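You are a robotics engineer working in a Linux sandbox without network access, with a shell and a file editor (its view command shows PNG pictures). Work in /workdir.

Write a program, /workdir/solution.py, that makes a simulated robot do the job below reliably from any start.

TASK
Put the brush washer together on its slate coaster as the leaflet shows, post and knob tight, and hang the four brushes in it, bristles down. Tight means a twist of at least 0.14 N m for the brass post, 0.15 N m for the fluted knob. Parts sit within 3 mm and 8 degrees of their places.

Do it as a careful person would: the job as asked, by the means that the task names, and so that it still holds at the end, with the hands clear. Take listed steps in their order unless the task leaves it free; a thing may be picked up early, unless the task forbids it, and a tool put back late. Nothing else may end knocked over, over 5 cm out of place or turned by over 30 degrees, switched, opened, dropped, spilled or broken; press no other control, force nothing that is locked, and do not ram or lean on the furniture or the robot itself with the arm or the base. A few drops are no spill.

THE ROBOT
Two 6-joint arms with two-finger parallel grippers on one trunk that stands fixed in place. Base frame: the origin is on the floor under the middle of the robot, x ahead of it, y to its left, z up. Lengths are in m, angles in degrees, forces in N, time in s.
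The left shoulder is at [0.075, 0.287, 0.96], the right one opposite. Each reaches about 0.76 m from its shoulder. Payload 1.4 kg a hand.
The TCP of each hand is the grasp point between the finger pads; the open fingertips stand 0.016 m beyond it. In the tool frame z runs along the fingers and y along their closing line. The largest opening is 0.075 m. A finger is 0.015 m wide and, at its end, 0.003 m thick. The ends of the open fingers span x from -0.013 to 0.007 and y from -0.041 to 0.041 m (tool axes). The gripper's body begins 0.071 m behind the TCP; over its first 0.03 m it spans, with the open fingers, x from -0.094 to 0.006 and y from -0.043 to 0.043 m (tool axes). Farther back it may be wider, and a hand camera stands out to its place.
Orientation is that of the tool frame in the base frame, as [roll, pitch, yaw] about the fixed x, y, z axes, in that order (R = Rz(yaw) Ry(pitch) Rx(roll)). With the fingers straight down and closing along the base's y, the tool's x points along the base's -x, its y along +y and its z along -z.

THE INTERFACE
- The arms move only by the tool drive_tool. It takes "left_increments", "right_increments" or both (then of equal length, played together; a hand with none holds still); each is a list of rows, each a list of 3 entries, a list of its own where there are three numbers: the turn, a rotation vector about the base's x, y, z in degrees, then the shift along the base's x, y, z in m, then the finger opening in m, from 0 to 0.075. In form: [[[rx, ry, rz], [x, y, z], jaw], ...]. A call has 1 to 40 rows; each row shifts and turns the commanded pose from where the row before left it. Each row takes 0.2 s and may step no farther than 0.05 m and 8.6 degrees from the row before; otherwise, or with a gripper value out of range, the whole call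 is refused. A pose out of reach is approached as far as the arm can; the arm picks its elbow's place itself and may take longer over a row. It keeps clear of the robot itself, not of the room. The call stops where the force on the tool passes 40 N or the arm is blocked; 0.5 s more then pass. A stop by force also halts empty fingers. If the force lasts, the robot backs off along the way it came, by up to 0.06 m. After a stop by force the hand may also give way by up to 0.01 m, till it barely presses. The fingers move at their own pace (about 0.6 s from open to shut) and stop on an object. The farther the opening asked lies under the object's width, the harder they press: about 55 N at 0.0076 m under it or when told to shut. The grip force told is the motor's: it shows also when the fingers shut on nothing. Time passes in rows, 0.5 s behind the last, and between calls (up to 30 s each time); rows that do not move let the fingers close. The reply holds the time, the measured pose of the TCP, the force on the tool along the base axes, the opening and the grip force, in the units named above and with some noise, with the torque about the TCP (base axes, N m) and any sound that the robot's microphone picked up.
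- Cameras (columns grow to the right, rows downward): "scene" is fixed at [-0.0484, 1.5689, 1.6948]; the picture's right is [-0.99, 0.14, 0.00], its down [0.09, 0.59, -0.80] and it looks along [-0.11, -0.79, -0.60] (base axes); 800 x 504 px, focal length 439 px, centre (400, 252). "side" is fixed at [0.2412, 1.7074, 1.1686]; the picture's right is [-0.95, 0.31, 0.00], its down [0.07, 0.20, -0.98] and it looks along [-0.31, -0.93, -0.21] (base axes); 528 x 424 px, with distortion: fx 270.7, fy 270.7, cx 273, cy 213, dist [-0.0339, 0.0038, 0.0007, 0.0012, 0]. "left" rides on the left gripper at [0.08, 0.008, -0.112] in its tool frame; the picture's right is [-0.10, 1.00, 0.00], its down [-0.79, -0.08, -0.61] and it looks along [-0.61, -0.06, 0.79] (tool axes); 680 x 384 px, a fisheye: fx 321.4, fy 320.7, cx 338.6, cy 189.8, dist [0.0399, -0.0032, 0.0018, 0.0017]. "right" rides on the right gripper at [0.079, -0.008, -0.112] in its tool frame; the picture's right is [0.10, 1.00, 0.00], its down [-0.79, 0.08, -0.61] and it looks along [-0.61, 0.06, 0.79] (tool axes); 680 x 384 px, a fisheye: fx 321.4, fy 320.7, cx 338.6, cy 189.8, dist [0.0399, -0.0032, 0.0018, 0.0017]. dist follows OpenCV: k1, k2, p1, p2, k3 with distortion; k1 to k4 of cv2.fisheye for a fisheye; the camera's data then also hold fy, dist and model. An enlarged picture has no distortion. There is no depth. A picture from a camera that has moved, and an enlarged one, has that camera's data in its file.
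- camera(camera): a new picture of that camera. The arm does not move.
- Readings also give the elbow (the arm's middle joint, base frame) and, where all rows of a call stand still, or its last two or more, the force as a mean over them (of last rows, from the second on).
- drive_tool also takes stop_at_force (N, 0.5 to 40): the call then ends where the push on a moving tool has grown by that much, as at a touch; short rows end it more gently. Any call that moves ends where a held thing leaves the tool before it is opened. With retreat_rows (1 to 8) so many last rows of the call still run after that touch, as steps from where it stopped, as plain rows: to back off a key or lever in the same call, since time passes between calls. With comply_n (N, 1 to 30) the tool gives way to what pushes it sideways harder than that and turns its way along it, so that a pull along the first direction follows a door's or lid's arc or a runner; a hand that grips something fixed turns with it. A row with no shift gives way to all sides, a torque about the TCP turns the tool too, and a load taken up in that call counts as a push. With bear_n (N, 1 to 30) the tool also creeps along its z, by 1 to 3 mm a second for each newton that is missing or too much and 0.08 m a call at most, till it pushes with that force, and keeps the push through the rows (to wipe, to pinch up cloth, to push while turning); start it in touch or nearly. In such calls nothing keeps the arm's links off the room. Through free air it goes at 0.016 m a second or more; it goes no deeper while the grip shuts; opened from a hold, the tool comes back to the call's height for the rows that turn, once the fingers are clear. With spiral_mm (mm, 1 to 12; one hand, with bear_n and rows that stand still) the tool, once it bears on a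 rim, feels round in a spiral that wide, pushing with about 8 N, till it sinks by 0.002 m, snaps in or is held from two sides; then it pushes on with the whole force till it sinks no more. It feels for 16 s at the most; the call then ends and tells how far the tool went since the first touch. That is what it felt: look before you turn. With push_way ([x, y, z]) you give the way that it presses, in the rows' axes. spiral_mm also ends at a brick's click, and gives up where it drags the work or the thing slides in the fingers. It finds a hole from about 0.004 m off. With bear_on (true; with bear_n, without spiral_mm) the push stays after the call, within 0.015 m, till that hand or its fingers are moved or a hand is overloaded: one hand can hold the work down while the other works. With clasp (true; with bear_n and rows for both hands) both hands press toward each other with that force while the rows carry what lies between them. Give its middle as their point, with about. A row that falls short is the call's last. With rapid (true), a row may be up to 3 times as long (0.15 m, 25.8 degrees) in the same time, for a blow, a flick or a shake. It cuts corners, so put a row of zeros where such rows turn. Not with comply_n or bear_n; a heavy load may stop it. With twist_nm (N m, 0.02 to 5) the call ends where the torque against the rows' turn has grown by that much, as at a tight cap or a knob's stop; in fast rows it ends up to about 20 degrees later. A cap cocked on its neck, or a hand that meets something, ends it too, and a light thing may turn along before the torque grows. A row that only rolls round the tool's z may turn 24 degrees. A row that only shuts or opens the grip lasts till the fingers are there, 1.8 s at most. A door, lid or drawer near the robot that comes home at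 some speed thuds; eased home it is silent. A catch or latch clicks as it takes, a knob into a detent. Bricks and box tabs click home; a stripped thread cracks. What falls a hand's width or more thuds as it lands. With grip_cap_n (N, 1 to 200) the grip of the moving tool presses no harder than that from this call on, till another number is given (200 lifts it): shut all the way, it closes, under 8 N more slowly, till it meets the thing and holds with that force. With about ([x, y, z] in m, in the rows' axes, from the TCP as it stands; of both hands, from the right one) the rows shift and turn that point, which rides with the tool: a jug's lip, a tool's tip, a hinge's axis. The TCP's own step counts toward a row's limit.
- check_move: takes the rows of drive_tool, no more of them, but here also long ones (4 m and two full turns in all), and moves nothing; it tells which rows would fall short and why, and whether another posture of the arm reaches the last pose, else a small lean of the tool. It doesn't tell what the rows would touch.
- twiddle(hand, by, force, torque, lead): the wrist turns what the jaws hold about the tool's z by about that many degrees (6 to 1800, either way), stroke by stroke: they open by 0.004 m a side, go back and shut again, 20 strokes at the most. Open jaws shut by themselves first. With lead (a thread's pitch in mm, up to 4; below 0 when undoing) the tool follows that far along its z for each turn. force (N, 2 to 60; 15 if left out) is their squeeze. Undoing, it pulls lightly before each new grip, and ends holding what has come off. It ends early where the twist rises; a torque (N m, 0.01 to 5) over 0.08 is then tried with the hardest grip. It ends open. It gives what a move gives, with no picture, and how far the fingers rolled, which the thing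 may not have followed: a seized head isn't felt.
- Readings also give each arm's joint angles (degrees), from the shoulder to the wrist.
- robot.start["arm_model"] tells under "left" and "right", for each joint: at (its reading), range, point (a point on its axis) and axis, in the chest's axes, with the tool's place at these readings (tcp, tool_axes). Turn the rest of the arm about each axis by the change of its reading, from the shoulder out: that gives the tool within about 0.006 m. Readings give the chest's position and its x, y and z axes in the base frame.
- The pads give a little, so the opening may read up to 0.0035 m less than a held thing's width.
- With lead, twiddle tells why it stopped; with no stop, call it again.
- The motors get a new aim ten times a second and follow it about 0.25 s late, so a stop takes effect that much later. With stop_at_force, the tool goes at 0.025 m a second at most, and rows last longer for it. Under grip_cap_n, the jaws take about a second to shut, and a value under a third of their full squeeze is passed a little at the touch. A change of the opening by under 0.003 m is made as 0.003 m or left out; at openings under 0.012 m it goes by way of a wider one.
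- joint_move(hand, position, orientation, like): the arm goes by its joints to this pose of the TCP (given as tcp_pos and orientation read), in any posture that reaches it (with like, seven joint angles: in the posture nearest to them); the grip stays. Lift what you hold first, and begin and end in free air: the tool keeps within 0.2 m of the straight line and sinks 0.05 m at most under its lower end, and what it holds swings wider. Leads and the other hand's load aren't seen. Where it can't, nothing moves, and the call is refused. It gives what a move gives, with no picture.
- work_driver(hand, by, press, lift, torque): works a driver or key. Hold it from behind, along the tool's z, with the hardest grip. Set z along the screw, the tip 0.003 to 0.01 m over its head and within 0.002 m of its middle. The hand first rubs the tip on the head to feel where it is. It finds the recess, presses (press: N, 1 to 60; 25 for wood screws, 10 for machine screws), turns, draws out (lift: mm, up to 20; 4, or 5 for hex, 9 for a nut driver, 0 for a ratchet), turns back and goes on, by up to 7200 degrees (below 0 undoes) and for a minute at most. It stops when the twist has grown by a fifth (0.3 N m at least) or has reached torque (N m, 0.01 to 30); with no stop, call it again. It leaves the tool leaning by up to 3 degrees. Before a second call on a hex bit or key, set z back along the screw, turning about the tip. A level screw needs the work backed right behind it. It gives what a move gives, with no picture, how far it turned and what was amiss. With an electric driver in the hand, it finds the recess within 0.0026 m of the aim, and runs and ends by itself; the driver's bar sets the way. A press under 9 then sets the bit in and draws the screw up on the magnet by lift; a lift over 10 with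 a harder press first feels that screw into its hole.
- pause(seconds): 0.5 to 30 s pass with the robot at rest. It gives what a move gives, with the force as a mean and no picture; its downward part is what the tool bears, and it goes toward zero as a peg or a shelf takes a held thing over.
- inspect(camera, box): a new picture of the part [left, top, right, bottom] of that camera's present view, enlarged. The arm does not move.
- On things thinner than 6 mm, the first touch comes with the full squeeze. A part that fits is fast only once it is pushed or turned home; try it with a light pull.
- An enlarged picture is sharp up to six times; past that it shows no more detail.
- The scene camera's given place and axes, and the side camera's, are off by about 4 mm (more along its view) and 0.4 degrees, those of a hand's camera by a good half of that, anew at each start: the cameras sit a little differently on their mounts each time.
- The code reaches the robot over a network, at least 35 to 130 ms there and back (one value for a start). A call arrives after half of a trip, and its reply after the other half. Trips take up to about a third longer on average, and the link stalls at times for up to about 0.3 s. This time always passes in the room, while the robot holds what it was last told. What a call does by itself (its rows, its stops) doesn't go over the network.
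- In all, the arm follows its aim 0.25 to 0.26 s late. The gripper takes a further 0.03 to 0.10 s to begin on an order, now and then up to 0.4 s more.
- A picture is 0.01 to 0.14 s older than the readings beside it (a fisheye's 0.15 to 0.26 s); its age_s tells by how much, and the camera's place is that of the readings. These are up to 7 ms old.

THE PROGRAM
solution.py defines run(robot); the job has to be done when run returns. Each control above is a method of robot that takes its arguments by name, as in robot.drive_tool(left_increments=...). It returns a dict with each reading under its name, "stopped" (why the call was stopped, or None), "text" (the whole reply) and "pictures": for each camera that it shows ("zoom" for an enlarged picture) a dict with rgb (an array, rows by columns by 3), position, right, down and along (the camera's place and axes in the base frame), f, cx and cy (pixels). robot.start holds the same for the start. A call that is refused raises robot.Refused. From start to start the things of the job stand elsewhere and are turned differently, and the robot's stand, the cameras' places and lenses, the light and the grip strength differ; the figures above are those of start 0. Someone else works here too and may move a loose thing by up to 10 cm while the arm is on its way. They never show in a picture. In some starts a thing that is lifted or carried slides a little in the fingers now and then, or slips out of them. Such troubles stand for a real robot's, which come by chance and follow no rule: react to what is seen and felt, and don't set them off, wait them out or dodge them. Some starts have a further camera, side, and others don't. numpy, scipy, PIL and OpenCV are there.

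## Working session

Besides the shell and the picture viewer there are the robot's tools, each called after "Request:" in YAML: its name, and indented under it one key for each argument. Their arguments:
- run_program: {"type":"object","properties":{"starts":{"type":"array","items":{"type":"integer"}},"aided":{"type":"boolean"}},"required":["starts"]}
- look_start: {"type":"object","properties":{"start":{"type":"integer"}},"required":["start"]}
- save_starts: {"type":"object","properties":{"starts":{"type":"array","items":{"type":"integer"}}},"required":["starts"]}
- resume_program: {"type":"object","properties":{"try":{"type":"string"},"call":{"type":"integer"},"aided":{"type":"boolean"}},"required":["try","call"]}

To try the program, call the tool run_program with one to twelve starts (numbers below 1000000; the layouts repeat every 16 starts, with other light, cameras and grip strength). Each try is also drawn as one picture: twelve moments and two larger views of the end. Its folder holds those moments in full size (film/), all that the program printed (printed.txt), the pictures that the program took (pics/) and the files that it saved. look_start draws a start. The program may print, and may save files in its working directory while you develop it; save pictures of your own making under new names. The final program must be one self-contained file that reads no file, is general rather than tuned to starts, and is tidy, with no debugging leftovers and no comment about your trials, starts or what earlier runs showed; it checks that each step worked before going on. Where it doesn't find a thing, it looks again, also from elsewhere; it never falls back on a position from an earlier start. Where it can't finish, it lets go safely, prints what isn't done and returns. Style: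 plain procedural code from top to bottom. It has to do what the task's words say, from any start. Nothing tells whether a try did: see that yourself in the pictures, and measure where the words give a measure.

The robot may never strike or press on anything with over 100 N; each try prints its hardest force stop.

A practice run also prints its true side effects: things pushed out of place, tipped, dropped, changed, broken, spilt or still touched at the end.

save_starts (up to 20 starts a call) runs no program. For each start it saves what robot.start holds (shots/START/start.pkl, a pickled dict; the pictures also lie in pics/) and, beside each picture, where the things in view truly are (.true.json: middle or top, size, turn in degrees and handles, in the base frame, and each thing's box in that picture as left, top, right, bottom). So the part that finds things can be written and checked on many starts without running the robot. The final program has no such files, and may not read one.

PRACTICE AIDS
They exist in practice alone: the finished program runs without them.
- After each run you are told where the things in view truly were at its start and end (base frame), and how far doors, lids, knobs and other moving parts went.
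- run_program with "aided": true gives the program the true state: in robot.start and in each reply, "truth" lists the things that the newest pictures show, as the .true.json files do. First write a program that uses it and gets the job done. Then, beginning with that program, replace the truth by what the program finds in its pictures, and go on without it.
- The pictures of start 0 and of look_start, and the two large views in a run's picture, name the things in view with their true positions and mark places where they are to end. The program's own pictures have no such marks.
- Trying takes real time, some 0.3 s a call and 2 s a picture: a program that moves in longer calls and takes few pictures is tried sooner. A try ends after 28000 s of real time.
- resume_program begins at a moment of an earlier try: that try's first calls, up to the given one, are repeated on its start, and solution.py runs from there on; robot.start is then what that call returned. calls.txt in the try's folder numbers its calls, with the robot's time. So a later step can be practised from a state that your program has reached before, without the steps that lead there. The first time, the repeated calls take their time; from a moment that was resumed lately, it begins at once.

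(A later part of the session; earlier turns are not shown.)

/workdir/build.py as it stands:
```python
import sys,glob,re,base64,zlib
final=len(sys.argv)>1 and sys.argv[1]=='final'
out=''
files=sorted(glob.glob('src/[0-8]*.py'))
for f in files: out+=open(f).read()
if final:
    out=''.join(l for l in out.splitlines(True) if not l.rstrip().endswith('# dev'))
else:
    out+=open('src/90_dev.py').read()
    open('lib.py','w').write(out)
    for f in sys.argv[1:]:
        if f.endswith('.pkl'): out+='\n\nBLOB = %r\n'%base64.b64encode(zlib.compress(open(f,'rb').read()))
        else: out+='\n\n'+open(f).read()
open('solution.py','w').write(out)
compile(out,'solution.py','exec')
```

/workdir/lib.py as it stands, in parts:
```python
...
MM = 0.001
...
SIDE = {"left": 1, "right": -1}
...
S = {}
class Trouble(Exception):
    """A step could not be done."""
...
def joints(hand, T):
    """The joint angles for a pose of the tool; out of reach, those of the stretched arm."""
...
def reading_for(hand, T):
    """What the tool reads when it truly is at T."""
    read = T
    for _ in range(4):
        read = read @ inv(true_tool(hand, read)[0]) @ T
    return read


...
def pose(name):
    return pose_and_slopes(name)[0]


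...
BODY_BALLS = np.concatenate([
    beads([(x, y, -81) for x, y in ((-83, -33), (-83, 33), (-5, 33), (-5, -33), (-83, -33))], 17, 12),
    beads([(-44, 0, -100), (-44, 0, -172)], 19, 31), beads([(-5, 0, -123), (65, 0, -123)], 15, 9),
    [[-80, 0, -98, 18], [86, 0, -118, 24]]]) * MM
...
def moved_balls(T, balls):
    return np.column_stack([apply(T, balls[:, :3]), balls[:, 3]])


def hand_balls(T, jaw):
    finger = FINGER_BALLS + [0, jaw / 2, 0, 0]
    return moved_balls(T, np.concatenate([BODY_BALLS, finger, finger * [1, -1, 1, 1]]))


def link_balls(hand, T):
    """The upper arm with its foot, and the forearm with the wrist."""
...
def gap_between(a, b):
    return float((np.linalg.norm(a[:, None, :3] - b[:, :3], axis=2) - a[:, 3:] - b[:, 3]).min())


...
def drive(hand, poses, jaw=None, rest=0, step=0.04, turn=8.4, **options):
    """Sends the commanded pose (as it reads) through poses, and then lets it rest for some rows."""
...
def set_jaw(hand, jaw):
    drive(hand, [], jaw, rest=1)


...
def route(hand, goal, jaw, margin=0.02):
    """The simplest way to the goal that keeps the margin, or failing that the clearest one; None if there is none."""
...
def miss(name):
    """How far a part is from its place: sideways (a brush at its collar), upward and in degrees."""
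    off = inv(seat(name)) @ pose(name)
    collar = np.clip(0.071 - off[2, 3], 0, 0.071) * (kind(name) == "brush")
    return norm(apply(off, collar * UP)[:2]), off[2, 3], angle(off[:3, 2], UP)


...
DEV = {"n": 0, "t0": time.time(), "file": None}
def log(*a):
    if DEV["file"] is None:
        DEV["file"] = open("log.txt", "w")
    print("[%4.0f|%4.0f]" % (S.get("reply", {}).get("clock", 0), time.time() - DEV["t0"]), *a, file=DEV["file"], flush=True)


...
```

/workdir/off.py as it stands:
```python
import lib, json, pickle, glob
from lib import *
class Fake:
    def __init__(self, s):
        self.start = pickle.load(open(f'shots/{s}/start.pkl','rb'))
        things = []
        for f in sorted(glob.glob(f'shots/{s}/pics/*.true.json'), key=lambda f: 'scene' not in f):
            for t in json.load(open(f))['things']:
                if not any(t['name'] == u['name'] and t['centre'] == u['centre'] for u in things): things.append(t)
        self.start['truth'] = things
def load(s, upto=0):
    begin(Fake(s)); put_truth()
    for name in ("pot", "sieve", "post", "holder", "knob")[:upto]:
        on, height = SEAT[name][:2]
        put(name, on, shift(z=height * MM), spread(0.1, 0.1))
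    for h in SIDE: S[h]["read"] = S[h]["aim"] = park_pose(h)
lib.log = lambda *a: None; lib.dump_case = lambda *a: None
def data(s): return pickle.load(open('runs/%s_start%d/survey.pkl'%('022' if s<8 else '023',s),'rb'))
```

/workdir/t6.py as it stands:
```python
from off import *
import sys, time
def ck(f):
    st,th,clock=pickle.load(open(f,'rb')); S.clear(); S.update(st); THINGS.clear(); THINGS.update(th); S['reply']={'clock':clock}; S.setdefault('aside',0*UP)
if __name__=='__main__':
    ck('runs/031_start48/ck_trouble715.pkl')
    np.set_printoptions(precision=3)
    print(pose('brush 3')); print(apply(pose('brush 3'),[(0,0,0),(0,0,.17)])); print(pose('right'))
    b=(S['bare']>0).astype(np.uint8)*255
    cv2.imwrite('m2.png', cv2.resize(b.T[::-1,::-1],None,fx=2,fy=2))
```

```bash
cd /workdir && cat > dev/drop2.py <<'EOF'
plain_travel = travel
DROPS = {}


def travel(hand, goals, jaw=None, may_park=True):
    name = S[hand]["holds"]
    if "plan" not in DROPS:
        seed = int(abs(S["robot"].start["pictures"]["left"]["rgb"].astype(int).sum())) % 100000
        DROPS["rng"] = np.random.default_rng(seed)
        DROPS["plan"] = {"pot", "sieve", "post"}
    if name in DROPS["plan"]:
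        DROPS["plan"].remove(name)
        poses = route(hand, goals[0], S[hand]["width"]) or []
        top = len(poses) if name == "pot" else min(len(poses), 8)
        k = int(DROPS["rng"].integers(top // 2, top + 1))
        if k and poses:
            drive(hand, [reading_for(hand, T) for T in poses[:k]], step=0.05)
        log("DROP", name, "at", pose(name)[:3, 3] / MM, "k", k, "of", len(poses), "from axis %.0f" % (miss(name)[0] / MM))
        drive(hand, [], S[hand]["width"] + 0.008, rest=4)
        set_jaw(hand, 0)
        raise Trouble("dev drop")
    return plain_travel(hand, goals, jaw, may_park)


plain_search = search


def search(names, first=()):
    if DEV.get("fails", 0) > 0:
        raise Trouble("dev: no more searching")
    try:
        plain_search(names, first)
    except Trouble:
        DEV["fails"] = 1
        raise


def screw_home(name):
    log("DEV END: post is on its thread")
    raise SystemExit


plain_run = run


def run(robot):
    try:
        plain_run(robot)
    except SystemExit:
        print("dev: ended with the post on its thread")
EOF
python3 build.py dev/drop2.py
```

```text
(no output)
```

Request:
run_program:
  starts: [83,93,94,95,96,97,98,99,63,65,66,67]
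  aided: true

```text
start 83: the program ran to its end; ended at 222 s after 133 calls; force stops 0; side effects: bw sieve is still touched; picture: runs/035_start83/film.png
truly, at the start (base frame, m): slate coaster middle [0.238, 0.044, 0.751], turned 83.0 degrees; steel rinsing pot middle [0.227, 0.236, 0.768], turned 118.0 degrees; sieve plate middle [0.467, 0.116, 0.76], turned 8.0 degrees; brush holder middle [0.441, 0.516, 0.751], turned 179.0 degrees; wash brush middle [0.433, -0.179, 0.76], turned -97.0 degrees; wash brush middle [0.427, -0.222, 0.76], turned -97.0 degrees; wash brush middle [0.422, -0.266, 0.76], turned -97.0 degrees; wash brush middle [0.417, -0.31, 0.76], turned -97.0 degrees; brass post middle [0.34, 0.284, 0.788], turned -90.0 degrees; fluted knob middle [0.401, -0.049, 0.749], turned -168.0 degrees; post block middle [0.34, 0.284, 0.752], turned -90.0 degrees; brush rest middle [0.425, -0.244, 0.751], turned -7.0 degrees; leaflet middle [0.646, 0.391, 0.873], turned -85.0 degrees
truly, at the end (base frame, m): slate coaster middle [0.238, 0.044, 0.751], turned 83.0 degrees; steel rinsing pot middle [0.238, 0.043, 0.784], turned 94.0 degrees; sieve plate middle [0.299, 0.526, 0.973], turned 67.0 degrees; brush holder middle [0.441, 0.516, 0.751], turned 179.0 degrees; wash brush middle [0.433, -0.179, 0.76], turned -97.0 degrees; wash brush middle [0.427, -0.222, 0.76], turned -97.0 degrees; wash brush middle [0.422, -0.266, 0.76], turned -97.0 degrees; wash brush middle [0.417, -0.31, 0.76], turned -97.0 degrees; brass post middle [0.34, 0.284, 0.788], turned -90.0 degrees; fluted knob middle [0.401, -0.049, 0.749], turned -168.0 degrees; post block middle [0.34, 0.284, 0.752], turned -90.0 degrees; brush rest middle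 [0.425, -0.244, 0.751], turned -7.0 degrees; leaflet middle [0.646, 0.391, 0.873], turned -85.0 degrees
pot: dev drop
sieve: a pose was out of reach of the left arm
sieve: a pose was out of reach of the left arm
sieve: a pose was out of reach of the left arm
sieve: a pose was out of reach of the left arm
sieve: a pose was out of reach of the left arm
sieve: a pose was out of reach of the left arm
sieve: a pose was out of reach of the left arm
sieve: a pose was out of reach of the left arm
sieve: a pose was out of reach of the left arm
sieve: a pose was out of reach of the left arm
Stopped: gave up on the sieve. Not done: sieve, post, holder, knob, brush 1, brush 2, brush 3, brush 4.
While clearing the left hand: a pose was out of reach of the right arm

start 93: the program ran to its end; ended at 335 s after 246 calls; force stops 0; side effects: none; picture: runs/035_start93/film.png
truly, at the start (base frame, m): slate coaster middle [0.529, -0.11, 0.751], turned -69.0 degrees; steel rinsing pot middle [0.494, 0.204, 0.768], turned -176.0 degrees; sieve plate middle [0.477, 0.071, 0.76], turned 175.0 degrees; brush holder middle [0.433, 0.336, 0.751], turned 164.0 degrees; wash brush middle [0.396, -0.26, 0.76], turned -97.0 degrees; wash brush middle [0.391, -0.304, 0.76], turned -97.0 degrees; wash brush middle [0.386, -0.347, 0.76], turned -97.0 degrees; wash brush middle [0.381, -0.391, 0.76], turned -97.0 degrees; brass post middle [0.59, 0.235, 0.788], turned -83.0 degrees; fluted knob middle [0.563, 0.078, 0.749], turned -44.0 degrees; brush rest middle [0.389, -0.325, 0.751], turned -7.0 degrees; post block middle [0.59, 0.235, 0.752], turned -83.0 degrees
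truly, at the end (base frame, m): slate coaster middle [0.529, -0.11, 0.751], turned -69.0 degrees; steel rinsing pot middle [0.529, -0.11, 0.784], turned 180.0 degrees; sieve plate middle [0.529, -0.11, 0.78], turned 159.0 degrees; brush holder middle [0.433, 0.336, 0.751], turned 164.0 degrees; wash brush middle [0.396, -0.26, 0.76], turned -97.0 degrees; wash brush middle [0.391, -0.304, 0.76], turned -97.0 degrees; wash brush middle [0.386, -0.347, 0.76], turned -97.0 degrees; wash brush middle [0.381, -0.391, 0.76], turned -97.0 degrees; brass post middle [0.529, -0.11, 0.847], turned 171.0 degrees; fluted knob middle [0.563, 0.078, 0.749], turned -44.0 degrees; brush rest middle [0.389, -0.325, 0.751], turned -7.0 degrees; post block middle [0.58, 0.236, 0.752], turned -82.0 degrees; leaflet middle [0.761, 0.206, 0.873], turned -83.0 degrees
pot: dev drop
sieve: dev drop
post: dev drop
dev: ended with the post on its thread

start 94: the program ran to its end; ended at 233 s after 189 calls; force stops 0; side effects: none; picture: runs/035_start94/film.png
truly, at the start (base frame, m): slate coaster middle [0.475, 0.067, 0.751], turned 7.0 degrees; steel rinsing pot middle [0.331, 0.259, 0.768], turned 78.0 degrees; sieve plate middle [0.56, 0.258, 0.76], turned -155.0 degrees; brush holder middle [0.39, 0.461, 0.751], turned 112.0 degrees; wash brush middle [0.487, -0.151, 0.76], turned -69.0 degrees; wash brush middle [0.503, -0.192, 0.76], turned -69.0 degrees; wash brush middle [0.519, -0.233, 0.76], turned -69.0 degrees; wash brush middle [0.535, -0.274, 0.76], turned -69.0 degrees; brass post middle [0.416, 0.361, 0.788], turned -98.0 degrees; fluted knob middle [0.422, -0.068, 0.749], turned 49.0 degrees; post block middle [0.416, 0.361, 0.752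], turned -98.0 degrees; brush rest middle [0.511, -0.213, 0.751], turned 21.0 degrees; leaflet middle [0.753, 0.294, 0.873], turned -83.0 degrees
truly, at the end (base frame, m): slate coaster middle [0.475, 0.067, 0.751], turned 7.0 degrees; steel rinsing pot middle [0.475, 0.067, 0.784], turned 58.0 degrees; sieve plate middle [0.476, 0.067, 0.78], turned 174.0 degrees; brush holder middle [0.39, 0.461, 0.751], turned 112.0 degrees; wash brush middle [0.487, -0.151, 0.76], turned -69.0 degrees; wash brush middle [0.503, -0.192, 0.76], turned -69.0 degrees; wash brush middle [0.519, -0.233, 0.76], turned -69.0 degrees; wash brush middle [0.535, -0.274, 0.76], turned -69.0 degrees; brass post middle [0.475, 0.067, 0.847], turned -149.0 degrees; fluted knob middle [0.422, -0.068, 0.749], turned 49.0 degrees; brush rest middle [0.511, -0.213, 0.751], turned 21.0 degrees; post block middle [0.41, 0.361, 0.752], turned -98.0 degrees; leaflet middle [0.753, 0.294, 0.873], turned -83.0 degrees
pot: dev drop
sieve: stopped in row 4 (left hand): the held thing left the tool; the commanded pose is now the measured one
sieve: dev drop
post: dev drop
dev: ended with the post on its thread

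start 95: the program ran to its end; ended at 370 s after 238 calls; force stops 0; side effects: none; picture: runs/035_start95/film.png
truly, at the start (base frame, m): slate coaster middle [0.425, 0.005, 0.751], turned -106.0 degrees; steel rinsing pot middle [0.228, 0.175, 0.768], turned -58.0 degrees; sieve plate middle [0.378, 0.208, 0.76], turned -12.0 degrees; brush holder middle [0.212, 0.33, 0.751], turned -174.0 degrees; wash brush middle [0.449, -0.187, 0.76], turned -114.0 degrees; wash brush middle [0.431, -0.227, 0.76], turned -114.0 degrees; wash brush middle [0.413, -0.268, 0.76], turned -114.0 degrees; wash brush middle [0.395, -0.308, 0.76], turned -114.0 degrees; brass post middle [0.331, 0.32, 0.788], turned -115.0 degrees; fluted knob middle [0.254, 0.021, 0.749], turned -88.0 degrees; brush rest middle [0.422, -0.248, 0.751], turned -24.0 degrees; post block middle [0.331, 0.32, 0.752], turned -115.0 degrees; leaflet middle [0.652, 0.227, 0.873], turned -85.0 degrees
truly, at the end (base frame, m): slate coaster middle [0.425, 0.005, 0.751], turned -106.0 degrees; steel rinsing pot middle [0.426, 0.004, 0.784], turned -104.0 degrees; sieve plate middle [0.426, 0.003, 0.78], turned -55.0 degrees; brush holder middle [0.212, 0.33, 0.751], turned -174.0 degrees; wash brush middle [0.449, -0.187, 0.76], turned -114.0 degrees; wash brush middle [0.431, -0.227, 0.76], turned -114.0 degrees; wash brush middle [0.413, -0.268, 0.76], turned -114.0 degrees; wash brush middle [0.395, -0.308, 0.76], turned -114.0 degrees; brass post middle [0.426, 0.004, 0.847], turned 169.0 degrees; fluted knob middle [0.254, 0.021, 0.749], turned -88.0 degrees; brush rest middle [0.422, -0.248, 0.751], turned -24.0 degrees; leaflet middle [0.654, 0.227, 0.873], turned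 -85.0 degrees; post block middle [0.327, 0.32, 0.752], turned -115.0 degrees
pot: dev drop
sieve: dev drop
sieve: the sieve is not where it was
post: dev drop
post: stopped in row 18 (left hand): the held thing left the tool; the commanded pose is now the measured one
dev: ended with the post on its thread

start 96: the program ran to its end; ended at 389 s after 176 calls; force stops 0; side effects: none; picture: runs/035_start96/film.png
truly, at the start (base frame, m): slate coaster middle [0.388, -0.022, 0.751], turned 1.0 degrees; steel rinsing pot middle [0.593, -0.163, 0.768], turned -94.0 degrees; sieve plate middle [0.557, -0.002, 0.76], turned 24.0 degrees; brush holder middle [0.438, 0.276, 0.751], turned 58.0 degrees; wash brush middle [0.487, -0.272, 0.76], turned -97.0 degrees; wash brush middle [0.482, -0.316, 0.76], turned -97.0 degrees; wash brush middle [0.476, -0.36, 0.76], turned -97.0 degrees; wash brush middle [0.47, -0.403, 0.76], turned -97.0 degrees; brass post middle [0.599, 0.276, 0.788], turned -87.0 degrees; fluted knob middle [0.489, -0.187, 0.749], turned -84.0 degrees; brush rest middle [0.479, -0.338, 0.751], turned -7.0 degrees; post block middle [0.599, 0.276, 0.752], turned -87.0 degrees
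truly, at the end (base frame, m): slate coaster middle [0.388, -0.022, 0.751], turned 1.0 degrees; steel rinsing pot middle [0.389, -0.021, 0.784], turned -18.0 degrees; sieve plate middle [0.494, 0.016, 0.761], turned -171.0 degrees; brush holder middle [0.438, 0.276, 0.751], turned 58.0 degrees; wash brush middle [0.487, -0.272, 0.76], turned -97.0 degrees; wash brush middle [0.482, -0.316, 0.76], turned -97.0 degrees; wash brush middle [0.476, -0.36, 0.76], turned -97.0 degrees; wash brush middle [0.47, -0.403, 0.76], turned -97.0 degrees; brass post middle [0.599, 0.276, 0.788], turned -87.0 degrees; fluted knob middle [0.489, -0.187, 0.749], turned -84.0 degrees; brush rest middle [0.479, -0.338, 0.751], turned -7.0 degrees
pot: dev drop
sieve: dev drop
sieve: no way to carry the sieve
sieve: no way to carry the sieve
sieve: no way to carry the sieve
sieve: no way to carry the sieve
sieve: no way to carry the sieve
sieve: no way to carry the sieve
sieve: no way to carry the sieve
sieve: no way to carry the sieve
sieve: no way to carry the sieve
Stopped: gave up on the sieve. Not done: sieve, post, holder, knob, brush 1, brush 2, brush 3, brush 4.

start 97: the program ran to its end; ended at 312 s after 214 calls; force stops 0; side effects: none; picture: runs/035_start97/film.png
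truly, at the start (base frame, m): slate coaster middle [0.323, 0.071, 0.751], turned 25.0 degrees; steel rinsing pot middle [0.283, 0.27, 0.768], turned 178.0 degrees; sieve plate middle [0.54, 0.122, 0.76], turned 137.0 degrees; brush holder middle [0.369, 0.433, 0.751], turned -172.0 degrees; wash brush middle [0.422, -0.112, 0.76], turned -85.0 degrees; wash brush middle [0.426, -0.156, 0.76], turned -85.0 degrees; wash brush middle [0.429, -0.2, 0.76], turned -85.0 degrees; wash brush middle [0.433, -0.244, 0.76], turned -85.0 degrees; brass post middle [0.466, 0.339, 0.788], turned -52.0 degrees; fluted knob middle [0.579, -0.057, 0.749], turned -153.0 degrees; post block middle [0.466, 0.339, 0.752], turned -52.0 degrees; brush rest middle [0.427, -0.178, 0.751], turned 5.0 degrees; leaflet middle [0.702, 0.439, 0.873], turned -98.0 degrees
truly, at the end (base frame, m): slate coaster middle [0.323, 0.071, 0.751], turned 25.0 degrees; steel rinsing pot middle [0.322, 0.071, 0.784], turned -178.0 degrees; sieve plate middle [0.322, 0.071, 0.78], turned 93.0 degrees; brush holder middle [0.369, 0.433, 0.751], turned -172.0 degrees; wash brush middle [0.422, -0.112, 0.76], turned -85.0 degrees; wash brush middle [0.426, -0.156, 0.76], turned -85.0 degrees; wash brush middle [0.429, -0.2, 0.76], turned -85.0 degrees; wash brush middle [0.433, -0.244, 0.76], turned -85.0 degrees; brass post middle [0.322, 0.071, 0.847], turned 13.0 degrees; fluted knob middle [0.579, -0.057, 0.749], turned -153.0 degrees; post block middle [0.46, 0.342, 0.752], turned -51.0 degrees; brush rest middle [0.427, -0.178, 0.751], turned 5.0 degrees
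pot: dev drop
sieve: dev drop
sieve: the sieve is not where it was
post: dev drop
dev: ended with the post on its thread

start 98: the program ran to its end; ended at 304 s after 218 calls; force stops 0; side effects: none; picture: runs/035_start98/film.png
truly, at the start (base frame, m): slate coaster middle [0.35, 0.003, 0.751], turned 74.0 degrees; steel rinsing pot middle [0.304, 0.358, 0.768], turned 173.0 degrees; sieve plate middle [0.388, 0.171, 0.76], turned -73.0 degrees; brush holder middle [0.316, 0.538, 0.751], turned -95.0 degrees; wash brush middle [0.414, -0.187, 0.76], turned -85.0 degrees; wash brush middle [0.417, -0.231, 0.76], turned -85.0 degrees; wash brush middle [0.421, -0.275, 0.76], turned -85.0 degrees; wash brush middle [0.424, -0.318, 0.76], turned -85.0 degrees; brass post middle [0.432, 0.397, 0.788], turned -62.0 degrees; fluted knob middle [0.474, 0.0, 0.749], turned 1.0 degrees; brush rest middle [0.419, -0.253, 0.751], turned 5.0 degrees; post block middle [0.432, 0.397, 0.752], turned -62.0 degrees; leaflet middle [0.608, 0.316, 0.873], turned -83.0 degrees
truly, at the end (base frame, m): slate coaster middle [0.35, 0.003, 0.751], turned 74.0 degrees; steel rinsing pot middle [0.35, 0.003, 0.784], turned 129.0 degrees; sieve plate middle [0.351, 0.003, 0.78], turned -100.0 degrees; brush holder middle [0.316, 0.538, 0.751], turned -95.0 degrees; wash brush middle [0.414, -0.187, 0.76], turned -85.0 degrees; wash brush middle [0.417, -0.231, 0.76], turned -85.0 degrees; wash brush middle [0.421, -0.275, 0.76], turned -85.0 degrees; wash brush middle [0.424, -0.318, 0.76], turned -85.0 degrees; brass post middle [0.35, 0.003, 0.847], turned -141.0 degrees; fluted knob middle [0.474, 0.0, 0.749], turned 1.0 degrees; brush rest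 middle [0.419, -0.253, 0.751], turned 5.0 degrees; leaflet middle [0.608, 0.316, 0.873], turned -83.0 degrees; post block middle [0.426, 0.394, 0.752], turned -63.0 degrees
pot: the pot is not where it was
pot: dev drop
sieve: a pose was out of reach of the left arm
post: dev drop
dev: ended with the post on its thread

start 99: the program ran to its end; ended at 1294 s after 465 calls; force stops 0; side effects: none; picture: runs/035_start99/film.png
truly, at the start (base frame, m): slate coaster middle [0.238, 0.044, 0.751], turned 83.0 degrees; steel rinsing pot middle [0.227, 0.236, 0.768], turned 118.0 degrees; sieve plate middle [0.467, 0.116, 0.76], turned 8.0 degrees; brush holder middle [0.441, 0.516, 0.751], turned 179.0 degrees; wash brush middle [0.433, -0.179, 0.76], turned -97.0 degrees; wash brush middle [0.427, -0.222, 0.76], turned -97.0 degrees; wash brush middle [0.422, -0.266, 0.76], turned -97.0 degrees; wash brush middle [0.417, -0.31, 0.76], turned -97.0 degrees; brass post middle [0.34, 0.284, 0.788], turned -90.0 degrees; fluted knob middle [0.401, -0.049, 0.749], turned -168.0 degrees; post block middle [0.34, 0.284, 0.752], turned -90.0 degrees; brush rest middle [0.425, -0.244, 0.751], turned -7.0 degrees; leaflet middle [0.646, 0.391, 0.873], turned -85.0 degrees
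truly, at the end (base frame, m): slate coaster middle [0.238, 0.044, 0.751], turned 83.0 degrees; steel rinsing pot middle [0.238, 0.044, 0.784], turned 108.0 degrees; sieve plate middle [0.349, 0.023, 0.76], turned -143.0 degrees; brush holder middle [0.441, 0.516, 0.751], turned 179.0 degrees; wash brush middle [0.433, -0.179, 0.76], turned -97.0 degrees; wash brush middle [0.427, -0.222, 0.76], turned -97.0 degrees; wash brush middle [0.422, -0.266, 0.76], turned -97.0 degrees; wash brush middle [0.417, -0.31, 0.76], turned -97.0 degrees; brass post middle [0.34, 0.284, 0.788], turned -90.0 degrees; post block middle [0.34, 0.284, 0.752], turned -90.0 degrees; brush rest middle [0.425, -0.244, 0.751], turned -7.0 degrees; leaflet middle [0.656, 0.392, 0.873], turned -83.0 degrees
pot: dev drop
sieve: dev drop
sieve: stopped in row 3 (right hand): the held thing left the tool; the commanded pose is now the measured one
sieve: stopped in row 7 (right hand): the held thing left the tool; the commanded pose is now the measured one
sieve: the fingers missed the sieve
sieve: no way to carry the sieve
sieve: the sieve is not where it was
sieve: the sieve is not where it was
sieve: no way to carry the sieve
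sieve: no way to carry the sieve
sieve: no way to carry the sieve
Stopped: gave up on the sieve. Not done: sieve, post, holder, knob, brush 1, brush 2, brush 3, brush 4.

start 63: the program ran to its end; ended at 336 s after 226 calls; force stops 0; side effects: none; picture: runs/035_start63/film.png
truly, at the start (base frame, m): slate coaster middle [0.425, 0.005, 0.751], turned -106.0 degrees; steel rinsing pot middle [0.228, 0.175, 0.768], turned -58.0 degrees; sieve plate middle [0.378, 0.208, 0.76], turned -12.0 degrees; brush holder middle [0.212, 0.33, 0.751], turned -174.0 degrees; wash brush middle [0.449, -0.187, 0.76], turned -114.0 degrees; wash brush middle [0.431, -0.227, 0.76], turned -114.0 degrees; wash brush middle [0.413, -0.268, 0.76], turned -114.0 degrees; wash brush middle [0.395, -0.308, 0.76], turned -114.0 degrees; brass post middle [0.331, 0.32, 0.788], turned -115.0 degrees; fluted knob middle [0.254, 0.021, 0.749], turned -88.0 degrees; brush rest middle [0.422, -0.248, 0.751], turned -24.0 degrees; post block middle [0.331, 0.32, 0.752], turned -115.0 degrees; leaflet middle [0.652, 0.227, 0.873], turned -85.0 degrees
truly, at the end (base frame, m): slate coaster middle [0.425, 0.005, 0.751], turned -106.0 degrees; steel rinsing pot middle [0.426, 0.005, 0.784], turned -29.0 degrees; sieve plate middle [0.426, 0.005, 0.78], turned -48.0 degrees; brush holder middle [0.212, 0.33, 0.751], turned -174.0 degrees; wash brush middle [0.449, -0.187, 0.76], turned -114.0 degrees; wash brush middle [0.431, -0.227, 0.76], turned -114.0 degrees; wash brush middle [0.413, -0.268, 0.76], turned -114.0 degrees; wash brush middle [0.395, -0.308, 0.76], turned -114.0 degrees; brass post middle [0.426, 0.005, 0.847], turned -172.0 degrees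; fluted knob middle [0.254, 0.021, 0.749], turned -88.0 degrees; brush rest middle [0.422, -0.248, 0.751], turned -24.0 degrees; post block middle [0.326, 0.32, 0.752], turned -115.0 degrees; leaflet middle [0.652, 0.227, 0.873], turned -85.0 degrees
pot: dev drop
sieve: dev drop
post: dev drop
dev: ended with the post on its thread

start 65: the program ran to its end; ended at 954 s after 359 calls; force stops 0; side effects: none; picture: runs/035_start65/film.png
truly, at the start (base frame, m): slate coaster middle [0.323, 0.071, 0.751], turned 25.0 degrees; steel rinsing pot middle [0.283, 0.27, 0.768], turned 178.0 degrees; sieve plate middle [0.54, 0.122, 0.76], turned 137.0 degrees; brush holder middle [0.369, 0.433, 0.751], turned -172.0 degrees; wash brush middle [0.422, -0.112, 0.76], turned -85.0 degrees; wash brush middle [0.426, -0.156, 0.76], turned -85.0 degrees; wash brush middle [0.429, -0.2, 0.76], turned -85.0 degrees; wash brush middle [0.433, -0.244, 0.76], turned -85.0 degrees; brass post middle [0.466, 0.339, 0.788], turned -52.0 degrees; fluted knob middle [0.579, -0.057, 0.749], turned -153.0 degrees; brush rest middle [0.427, -0.178, 0.751], turned 5.0 degrees; post block middle [0.466, 0.339, 0.752], turned -52.0 degrees
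truly, at the end (base frame, m): slate coaster middle [0.323, 0.071, 0.751], turned 25.0 degrees; steel rinsing pot middle [0.323, 0.07, 0.784], turned -175.0 degrees; sieve plate middle [0.403, 0.077, 0.784], turned 87.0 degrees; brush holder middle [0.369, 0.433, 0.751], turned -172.0 degrees; wash brush middle [0.422, -0.112, 0.76], turned -85.0 degrees; wash brush middle [0.426, -0.156, 0.76], turned -85.0 degrees; wash brush middle [0.429, -0.2, 0.76], turned -85.0 degrees; wash brush middle [0.433, -0.244, 0.76], turned -85.0 degrees; brass post middle [0.466, 0.339, 0.788], turned -52.0 degrees; post block middle [0.466, 0.339, 0.752], turned -52.0 degrees; leaflet middle [0.702, 0.439, 0.873], turned -98.0 degrees
pot: dev drop
sieve: dev drop
sieve: no way to carry the sieve
sieve: no way to carry the sieve
sieve: no way to carry the sieve
sieve: no way to carry the sieve
sieve: no way to carry the sieve
sieve: no way to carry the sieve
sieve: the sieve is not where it was
sieve: no way to carry the sieve
sieve: no way to carry the sieve
Stopped: gave up on the sieve. Not done: sieve, post, holder, knob, brush 1, brush 2, brush 3, brush 4.

start 66: the program ran to its end; ended at 3130 s after 898 calls; force stops 0; side effects: none; picture: runs/035_start66/film.png
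truly, at the start (base frame, m): slate coaster middle [0.35, 0.003, 0.751], turned 74.0 degrees; steel rinsing pot middle [0.304, 0.358, 0.768], turned 173.0 degrees; sieve plate middle [0.388, 0.171, 0.76], turned -73.0 degrees; brush holder middle [0.316, 0.538, 0.751], turned -95.0 degrees; wash brush middle [0.414, -0.187, 0.76], turned -85.0 degrees; wash brush middle [0.417, -0.231, 0.76], turned -85.0 degrees; wash brush middle [0.421, -0.275, 0.76], turned -85.0 degrees; wash brush middle [0.424, -0.318, 0.76], turned -85.0 degrees; brass post middle [0.432, 0.397, 0.788], turned -62.0 degrees; fluted knob middle [0.474, 0.0, 0.749], turned 1.0 degrees; brush rest middle [0.419, -0.253, 0.751], turned 5.0 degrees; post block middle [0.432, 0.397, 0.752], turned -62.0 degrees; leaflet middle [0.608, 0.316, 0.873], turned -83.0 degrees
truly, at the end (base frame, m): slate coaster middle [0.35, 0.003, 0.751], turned 74.0 degrees; steel rinsing pot middle [0.351, 0.002, 0.784], turned 95.0 degrees; sieve plate middle [0.354, 0.243, 0.761], turned 164.0 degrees; brush holder middle [0.316, 0.538, 0.751], turned -95.0 degrees; wash brush middle [0.414, -0.187, 0.76], turned -85.0 degrees; wash brush middle [0.417, -0.231, 0.76], turned -85.0 degrees; wash brush middle [0.421, -0.275, 0.76], turned -85.0 degrees; wash brush middle [0.424, -0.318, 0.76], turned -85.0 degrees; brass post middle [0.432, 0.397, 0.788], turned -62.0 degrees; fluted knob middle [0.474, 0.0, 0.749], turned 1.0 degrees; post block middle [0.432, 0.397, 0.752], turned -62.0 degrees; brush rest middle [0.419, -0.253, 0.751], turned 5.0 degrees; leaflet middle [0.608, 0.316, 0.873], turned -83.0 degrees
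pot: dev drop
sieve: dev drop
sieve: the sieve is not where it was
sieve: the sieve is not where it was
sieve: the sieve is not where it was
sieve: the sieve is not where it was
sieve: the sieve is not where it was
sieve: no way to carry the sieve
sieve: the sieve is not where it was
sieve: the sieve is not where it was
sieve: the sieve is not where it was
Stopped: gave up on the sieve. Not done: sieve, post, holder, knob, brush 1, brush 2, brush 3, brush 4.

start 67: the program ran to its end; ended at 1346 s after 1044 calls; force stops 0; side effects: none; picture: runs/035_start67/film.png
truly, at the start (base frame, m): slate coaster middle [0.238, 0.044, 0.751], turned 83.0 degrees; steel rinsing pot middle [0.227, 0.236, 0.768], turned 118.0 degrees; sieve plate middle [0.467, 0.116, 0.76], turned 8.0 degrees; brush holder middle [0.441, 0.516, 0.751], turned 179.0 degrees; wash brush middle [0.433, -0.179, 0.76], turned -97.0 degrees; wash brush middle [0.427, -0.222, 0.76], turned -97.0 degrees; wash brush middle [0.422, -0.266, 0.76], turned -97.0 degrees; wash brush middle [0.417, -0.31, 0.76], turned -97.0 degrees; brass post middle [0.34, 0.284, 0.788], turned -90.0 degrees; fluted knob middle [0.401, -0.049, 0.749], turned -168.0 degrees; brush rest middle [0.425, -0.244, 0.751], turned -7.0 degrees; post block middle [0.34, 0.284, 0.752], turned -90.0 degrees
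truly, at the end (base frame, m): slate coaster middle [0.239, 0.045, 0.751], turned 82.0 degrees; steel rinsing pot middle [0.238, 0.057, 0.789], turned 117.0 degrees; sieve plate middle [0.396, 0.083, 0.76], turned -12.0 degrees; brush holder middle [0.441, 0.516, 0.751], turned 179.0 degrees; wash brush middle [0.433, -0.179, 0.76], turned -97.0 degrees; wash brush middle [0.427, -0.222, 0.76], turned -97.0 degrees; wash brush middle [0.422, -0.266, 0.76], turned -97.0 degrees; wash brush middle [0.417, -0.31, 0.76], turned -97.0 degrees; brass post middle [0.34, 0.284, 0.788], turned -90.0 degrees; fluted knob middle [0.401, -0.049, 0.749], turned -168.0 degrees; post block middle [0.34, 0.284, 0.752], turned -90.0 degrees; brush rest middle [0.425, -0.244, 0.751], turned -7.0 degrees; leaflet middle [0.646, 0.391, 0.873], turned -85.0 degrees
pot: dev drop
sieve: dev drop
sieve: the sieve does not go in
sieve: the sieve does not go in
sieve: the sieve does not go in
sieve: the sieve does not go in
sieve: the sieve does not go in
sieve: the sieve does not go in
sieve: the sieve does not go in
sieve: stopped in row 5 (right hand): the held thing left the tool; the commanded pose is now the measured one
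sieve: the sieve does not go in
Stopped: gave up on the sieve. Not done: sieve, post, holder, knob, brush 1, brush 2, brush 3, brush 4.
```

```bash
cd /workdir; for s in 83 93 94 95 96 97 98 99 63 65 66 67; do echo "== $s"; grep -hE "DROP|found (pot|sieve|post)|LEAFLET|placed" runs/035_start$s/log.txt | awk '/DROP/{f=1} f' | head -9 | sed -E 's/  +/ /g' | cut -c1-120; done
```

```text
== 83
[ 92| 271] DROP pot at [233.46 110.59 778.82] k 6 of 9 from axis 67
[ 109| 299] placed pot False [0. 0. 0.]
[ 119| 326] placed pot False [0. 0. 0.]
[ 130| 374] found pot [234.9 115.01 761.24] [-0.03 0.46 0.89]
[ 176| 478] placed pot True [0.46 0.19 0.03]
== 93
[ 57| 180] DROP pot at [537.01 -48.16 803.41] k 12 of 16 from axis 64
[ 67| 198] placed pot False [ 0. -0. 0.]
[ 73| 223] placed pot False [0. 0. 0.]
[ 82| 262] found pot [543.05 -23.88 756.15] [0.07 0.33 0.94]
[ 126| 357] placed pot True [1.02 0.13 0.03]
[ 142| 391] DROP sieve at [495.54 42.83 838.31] k 4 of 11 from axis 159
[ 153| 427] found sieve [496.47 43.41 740.01] [-0. 0. 1.]
[ 190| 532] placed sieve True [0.52 0.12 0.01]
[ 206| 562] DROP post at [590.64 135.17 786.73] k 4 of 13 from axis 252
== 94
[ 69| 209] DROP pot at [463.21 66.92 777.28] k 10 of 10 from axis 7
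[ 92| 277] placed pot True [0.75 0.18 0.14]
[ 111| 324] found sieve [551.17 252.98 740.05] [ 0. -0. 1.]
[ 130| 359] DROP sieve at [540.42 230.51 837.12] k 4 of 12 from axis 183
[ 139| 388] found sieve [540.38 229.57 740.03] [0. 0. 1.]
[ 175| 490] placed sieve True [0.52 0.2 0.03]
[ 189| 523] DROP post at [456.32 266.57 834. ] k 6 of 14 from axis 204
[ 196| 552] found post [456.7 266.8 743.18] [-0. -0. 1.]
[ 232| 645] placed post True [0.51 5.72 0.44]
== 95
[ 115| 304] DROP pot at [419.01 4.2 783.2 ] k 11 of 12 from axis 6
[ 126| 322] placed pot True [0.37 0.26 0.04]
[ 143| 357] DROP sieve at [413.5 127.41 833.55] k 6 of 11 from axis 118
[ 152| 375] placed sieve False [0. 0. 0.]
[ 159| 396] placed sieve False [0. 0. 0.]
[ 166| 429] found sieve [413.93 128.72 740.04] [-0. -0. 1.]
[ 184| 462] placed sieve False [ 0. -0. 0.]
[ 192| 482] placed sieve False [ 0. -0. 0.]
[ 199| 526] found sieve [376.21 185.2 740.04] [ 0. -0. 1.]
== 96
[ 48| 157] DROP pot at [474.99 -76.85 779.61] k 6 of 11 from axis 102
[ 58| 177] placed pot False [0. 0. 0.]
[ 65| 198] placed pot False [0. 0. 0.]
[ 73| 246] found pot [470.29 -70.37 754.33] [ 0.26 -0.17 0.95]
[ 108| 324] placed pot True [0.8 0.23 0.08]
[ 125| 361] DROP sieve at [462.76 -7.6 831.83] k 8 of 13 from axis 79
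[ 134| 381] placed sieve False [ 0. -0. 0.]
[ 140| 402] placed sieve False [ 0. -0. 0.]
[ 147| 435] found sieve [673.45 146.71 754.22] [ 0.59 -0.13 0.8 ]
== 97
[ 118| 348] DROP pot at [326.91 75.49 779.67] k 8 of 8 from axis 3
[ 127| 365] placed pot True [1.34 0.15 0.07]
[ 140| 394] DROP sieve at [434.05 76.84 834.22] k 7 of 12 from axis 104
[ 148| 412] placed sieve False [ 0. -0. 0.]
[ 156| 436] placed sieve False [0. 0. 0.]
[ 173| 480] placed sieve False [0. 0. 0.]
[ 180| 501] placed sieve False [0. 0. 0.]
[ 204| 584] found sieve [459.1 88.56 740.06] [-0. 0. 1.]
[ 246| 684] placed sieve True [0.28 0.19 0.02]
== 98
[ 116| 346] DROP pot at [377.67 93.12 797.37] k 10 of 14 from axis 91
[ 124| 362] placed pot False [0. 0. 0.]
[ 131| 386] placed pot False [0. 0. 0.]
[ 139| 425] found pot [374.87 102.29 757.65] [0.02 0.18 0.98]
[ 184| 531] placed pot True [0.56 0.19 0.07]
[ 225| 649] placed sieve True [0.48 0.13 0.05]
[ 241| 683] DROP post at [432.9 364.21 839.6 ] k 4 of 19 from axis 368
[ 249| 711] found post [451.8 355.61 748.68] [ 0.09 -1. -0.01]
[ 261| 730] LEAFLET gap 19 mm left [0.45 0.3 0.77]
== 99
[ 117| 323] DROP pot at [230.22 38.59 778.58] k 10 of 10 from axis 6
[ 129| 346] placed pot True [4.37 4.28 4.54]
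[ 156| 427] placed pot True [0.44 0.24 0.08]
[ 179| 475] DROP sieve at [333.93 54.45 830.92] k 7 of 12 from axis 103
[ 188| 497] placed sieve False [0. 0. 0.]
[ 196| 522] placed sieve False [0. 0. 0.]
[ 205| 564] found sieve [324.89 51.1 753.88] [0.31 0.02 0.95]
[ 241| 618] placed sieve False [0. 0. 0.]
[ 247| 635] placed sieve False [ 0. -0. 0.]
== 63
[ 125| 353] DROP pot at [392.27 35.57 790.2 ] k 11 of 13 from axis 37
[ 138| 379] placed pot False [0. 0. 0.]
[ 177| 478] placed pot True [0.38 0.26 0.07]
[ 192| 514] DROP sieve at [449.19 129.62 863.22] k 8 of 15 from axis 121
[ 206| 555] found sieve [417.92 144.66 740.04] [-0. -0. 1.]
[ 239| 642] placed sieve True [0.57 0.21 0.05]
[ 254| 673] DROP post at [390.06 247.96 821.57] k 5 of 14 from axis 238
[ 261| 697] found post [393.43 260.35 749.14] [-0.93 0.38 -0.02]
[ 336| 844] placed post True [0.23 5.09 0.11]
== 65
[ 113| 334] DROP pot at [329.46 104. 793.66] k 8 of 10 from axis 31
[ 122| 351] placed pot False [0. 0. 0.]
[ 147| 433] placed pot True [0.78 0.19 0.1 ]
[ 164| 470] DROP sieve at [403.89 72.9 832.39] k 8 of 12 from axis 74
[ 172| 490] placed sieve False [0. 0. 0.]
[ 180| 511] placed sieve False [0. 0. 0.]
[ 209| 638] found sieve [498.63 761.18 770.72] [-0. 0.54 0.84]
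[ 251| 704] found sieve [493.07 758.99 772.29] [-0. 0.54 0.84]
[ 280| 800] found sieve [497.69 760.99 771.22] [-0. 0.54 0.84]
== 66
[ 99| 300] DROP pot at [350.73 8.11 793.18] k 14 of 15 from axis 4
[ 108| 317] placed pot True [0.71 0.51 0.07]
[ 121| 346] DROP sieve at [378.17 79.47 843.79] k 7 of 11 from axis 78
[ 128| 365] placed sieve False [0. 0. 0.]
[ 135| 385] placed sieve False [ 0. -0. 0.]
[ 479|1252] found sieve [483.98 466.03 751.27] [0.5 0.07 0.86]
[ 479|1252] LEAFLET gap 0 mm left [0.49 0.47 0.84]
[ 852|2070] found sieve [479.65 467.86 753.49] [0.51 0.07 0.86]
[1191|2857] found sieve [462.22 466.75 763.77] [0.5 0.07 0.86]
== 67
[ 85| 250] DROP pot at [231.27 58.44 774.27] k 9 of 10 from axis 14
[ 96| 272] placed pot True [ 2.56 -1.41 5.91]
[ 117| 315] DROP sieve at [359.09 61.81 830.69] k 6 of 12 from axis 129
[ 125| 341] found sieve [342.87 90.36 740.04] [ 0. -0. 1.]
[1179|3551] found sieve [386.81 80.98 740.01] [0. 0. 1.]
```

```bash
cd /workdir && ./lg 035_start83 " case| fit|truth:|step" 330 | awk '/CHECKPOINT pot/{f=1} f' | head -16;  ./lg 035_start98 " case| fit|truth:|step" 330 | awk '/CHECKPOINT pot/{f=1} f' | head -10
```

```text
[ 176| 478] CHECKPOINT pot clock 176.4
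[ 176| 480] plan sieve ((0.395), 'left', 20, (-23.113)) ((0.395), 'left', 20, (-23.113))
[ 187| 498] gripped sieve 0.016 [-0.19 -0.25 -0.01 -1.05 -0.76 0.51]
[ 191| 507] TEXT left hand out of reach, approached as far as the arm can: row 7 (row 7: the arm would meet the other arm; short by 0.026 m and 6.0 degrees)
[ 191| 507] TROUBLE sieve a pose was out of reach of the left arm
[ 191| 507] CHECKPOINT trouble190 clock 190.9
[ 193| 511] TEXT left hand out of reach, approached as far as the arm can: row 1 (row 1: the arm would meet the other arm; short by 0.007 m and 0.0 degrees)
[ 193| 511] TROUBLE sieve a pose was out of reach of the left arm
[ 193| 511] CHECKPOINT trouble192 clock 192.8
[ 195| 515] TEXT left hand out of reach, approached as far as the arm can: row 1 (row 1: the arm would meet the other arm; short by 0.01 m and 0.0 degrees)
[ 195| 515] TROUBLE sieve a pose was out of reach of the left arm
[ 195| 515] CHECKPOINT trouble194 clock 194.8
[ 197| 521] TEXT left hand out of reach, approached as far as the arm can: row 1 (row 1: the arm would meet the other arm; short by 0.01 m and 0.0 degrees)
[ 197| 521] TROUBLE sieve a pose was out of reach of the left arm
[ 197| 521] CHECKPOINT trouble196 clock 196.7
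[ 199| 525] TEXT left hand out of reach, approached as far as the arm can: row 1 (row 1: the arm would meet the other arm; short by 0.01 m and 0.0 degrees)
[ 184| 531] CHECKPOINT pot clock 183.7
[ 184| 533] plan sieve ((0.289), 'left', 20, (338.133)) ((0.289), 'left', 20, (338.133))
[ 195| 556] gripped sieve 0.017 [-0.06 -0.29 0.29 -1.7 0.24 0.33]
[ 199| 569] TEXT left hand out of reach, approached as far as the arm can: row 5 (row 5: the arm would meet the other arm; short by 0.026 m and 3.0 degrees)
[ 199| 569] TROUBLE sieve a pose was out of reach of the left arm
[ 199| 569] CHECKPOINT trouble198 clock 198.9
[ 218| 627] lowered 47.5 [ 0.22 47.66 0.27]
[ 220| 634] lowered 23.3 [ 0.6 22.98 0.25]
[ 223| 642] lowered -1.0 [0.42 0.22 0.33]
[ 225| 649] placed sieve True [0.48 0.13 0.05]
```

```bash
cd /workdir && cat > t17.py <<'EOF'
from t6 import *
for f in ('runs/035_start83/ck_trouble190.pkl','runs/035_start98/ck_trouble198.pkl'):
    ck(f)
    B=S['left']['barred'][-1]
    print(f, 'left', pose('left')[:3,3], 'right', pose('right')[:3,3], 'barred',B[:3,3])
    print(' q', joints('left',S['left']['read']).round(), joints('right',S['right']['read']).round())
    for label,Ts in (('true',(pose('left'),pose('right'))),('read',(S['left']['read'],S['right']['read'])),('barred',(reading_for('left',B),S['right']['read']))):
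        parts={h:dict(body=moved_balls(T,BODY_BALLS[:-1]),cam=moved_balls(T,BODY_BALLS[-1:]),fing=hand_balls(T,S[h]['width'])[len(BODY_BALLS):],up=link_balls(h,T)[0],fore=link_balls(h,T)[1]) for h,T in zip(SIDE,Ts)}
        g=sorted((round(gap_between(a,b)*1000),i,j) for i,a in parts['left'].items() for j,b in parts['right'].items())
        print(' ',label,g[:4])
EOF
python3 t17.py; grep -h "would meet the other arm" runs/0*/log.txt | wc -l; grep -l "would meet the other arm" runs/0*/log.txt; tail -5 runs/035_start83/log.txt | cut -c1-250; grep -h "placed .* True" runs/02[79]*/log.txt runs/03[14]*/log.txt | sed -E 's/.*placed ([a-z]+)( [1-4])? True \[/\1 /; s/\]//' | python3 -c "
import sys,numpy as np
d={}
for l in sys.stdin:
    w=l.split(); d.setdefault(w[0],[]).append([float(x) for x in w[1:]])
for k,v in d.items(): v=np.array(v); print(k,len(v),'median',np.median(v,0),'max',v.max(0),'min up',v[:,1].min(), np.sort(v[:,2])[-4:])"
```

```text
runs/035_start83/ck_trouble190.pkl left [0.31 0.05 0.86] right [0.23 0.03 0.85] barred [0.28 0.04 0.86]
 q [ 46.  16. 115.  27.  88. -10.] [ 57.   9. 133.  -2.  73. -25.]
  true [(-4, 'body', 'fing'), (0, 'body', 'body'), (6, 'fore', 'fore'), (12, 'fing', 'fing')]
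  read [(-6, 'body', 'fing'), (-4, 'body', 'body'), (0, 'fore', 'fore'), (5, 'body', 'fore')]
  barred [(-23, 'fore', 'fore'), (-20, 'body', 'body'), (-20, 'body', 'fing'), (-15, 'fing', 'fing')]
runs/035_start98/ck_trouble198.pkl left [0.38 0.09 0.84] right [ 0.35 -0.    0.85] barred [0.37 0.05 0.85]
 q [ 35.  23. 109.  28.  90.   3.] [ 46.  21. 113.  17.  90.  -4.]
  true [(-3, 'body', 'fing'), (9, 'fore', 'fore'), (14, 'body', 'body'), (16, 'fing', 'fing')]
  read [(-13, 'body', 'fing'), (-1, 'fore', 'fore'), (5, 'body', 'body'), (7, 'fing', 'fing')]
  barred [(-30, 'fore', 'fore'), (-20, 'body', 'body'), (-19, 'body', 'fing'), (-16, 'fing', 'fing')]
12
runs/035_start83/log.txt
runs/035_start98/log.txt
[ 208| 544]   TEXT left hand out of reach, approached as far as the arm can: row 1 (row 1: the arm would meet the other arm; short by 0.009 m and 0.0 degrees)
[ 208| 544] TROUBLE sieve a pose was out of reach of the left arm
[ 208| 544] CHECKPOINT trouble208 clock 208.4
[ 208| 549]   no clear route -0.010379056844345112
[ 212| 555]   TEXT right hand out of reach, approached as far as the arm can: row 1 (row 1: the arm would meet the other arm; short by 0.02 m and 0.0 degrees)
pot 46 median [0.58 0.22 0.05] max [1.23 0.66 0.18] min up 0.09 [0.13 0.15 0.16 0.18]
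sieve 48 median [0.49  0.22  0.045] max [1.18 0.91 2.75] min up -1.84 [0.13 0.14 0.15 2.75]
post 48 median [0.42  5.605 0.34 ] max [0.92 6.49 0.59] min up 0.6 [0.45 0.46 0.55 0.59]
holder 46 median [ 0.42  -0.39   0.225] max [ 0.93 -0.04  0.4 ] min up -0.58 [0.33 0.33 0.33 0.4 ]
knob 45 median [0.44 7.41 0.43] max [0.95 8.3  0.85] min up 7.17 [0.74 0.74 0.84 0.85]
brush 170 median [ 0.955 -0.19   0.57 ] max [4.15 2.   2.65] min up -1.24 [2.35 2.45 2.58 2.65]
```

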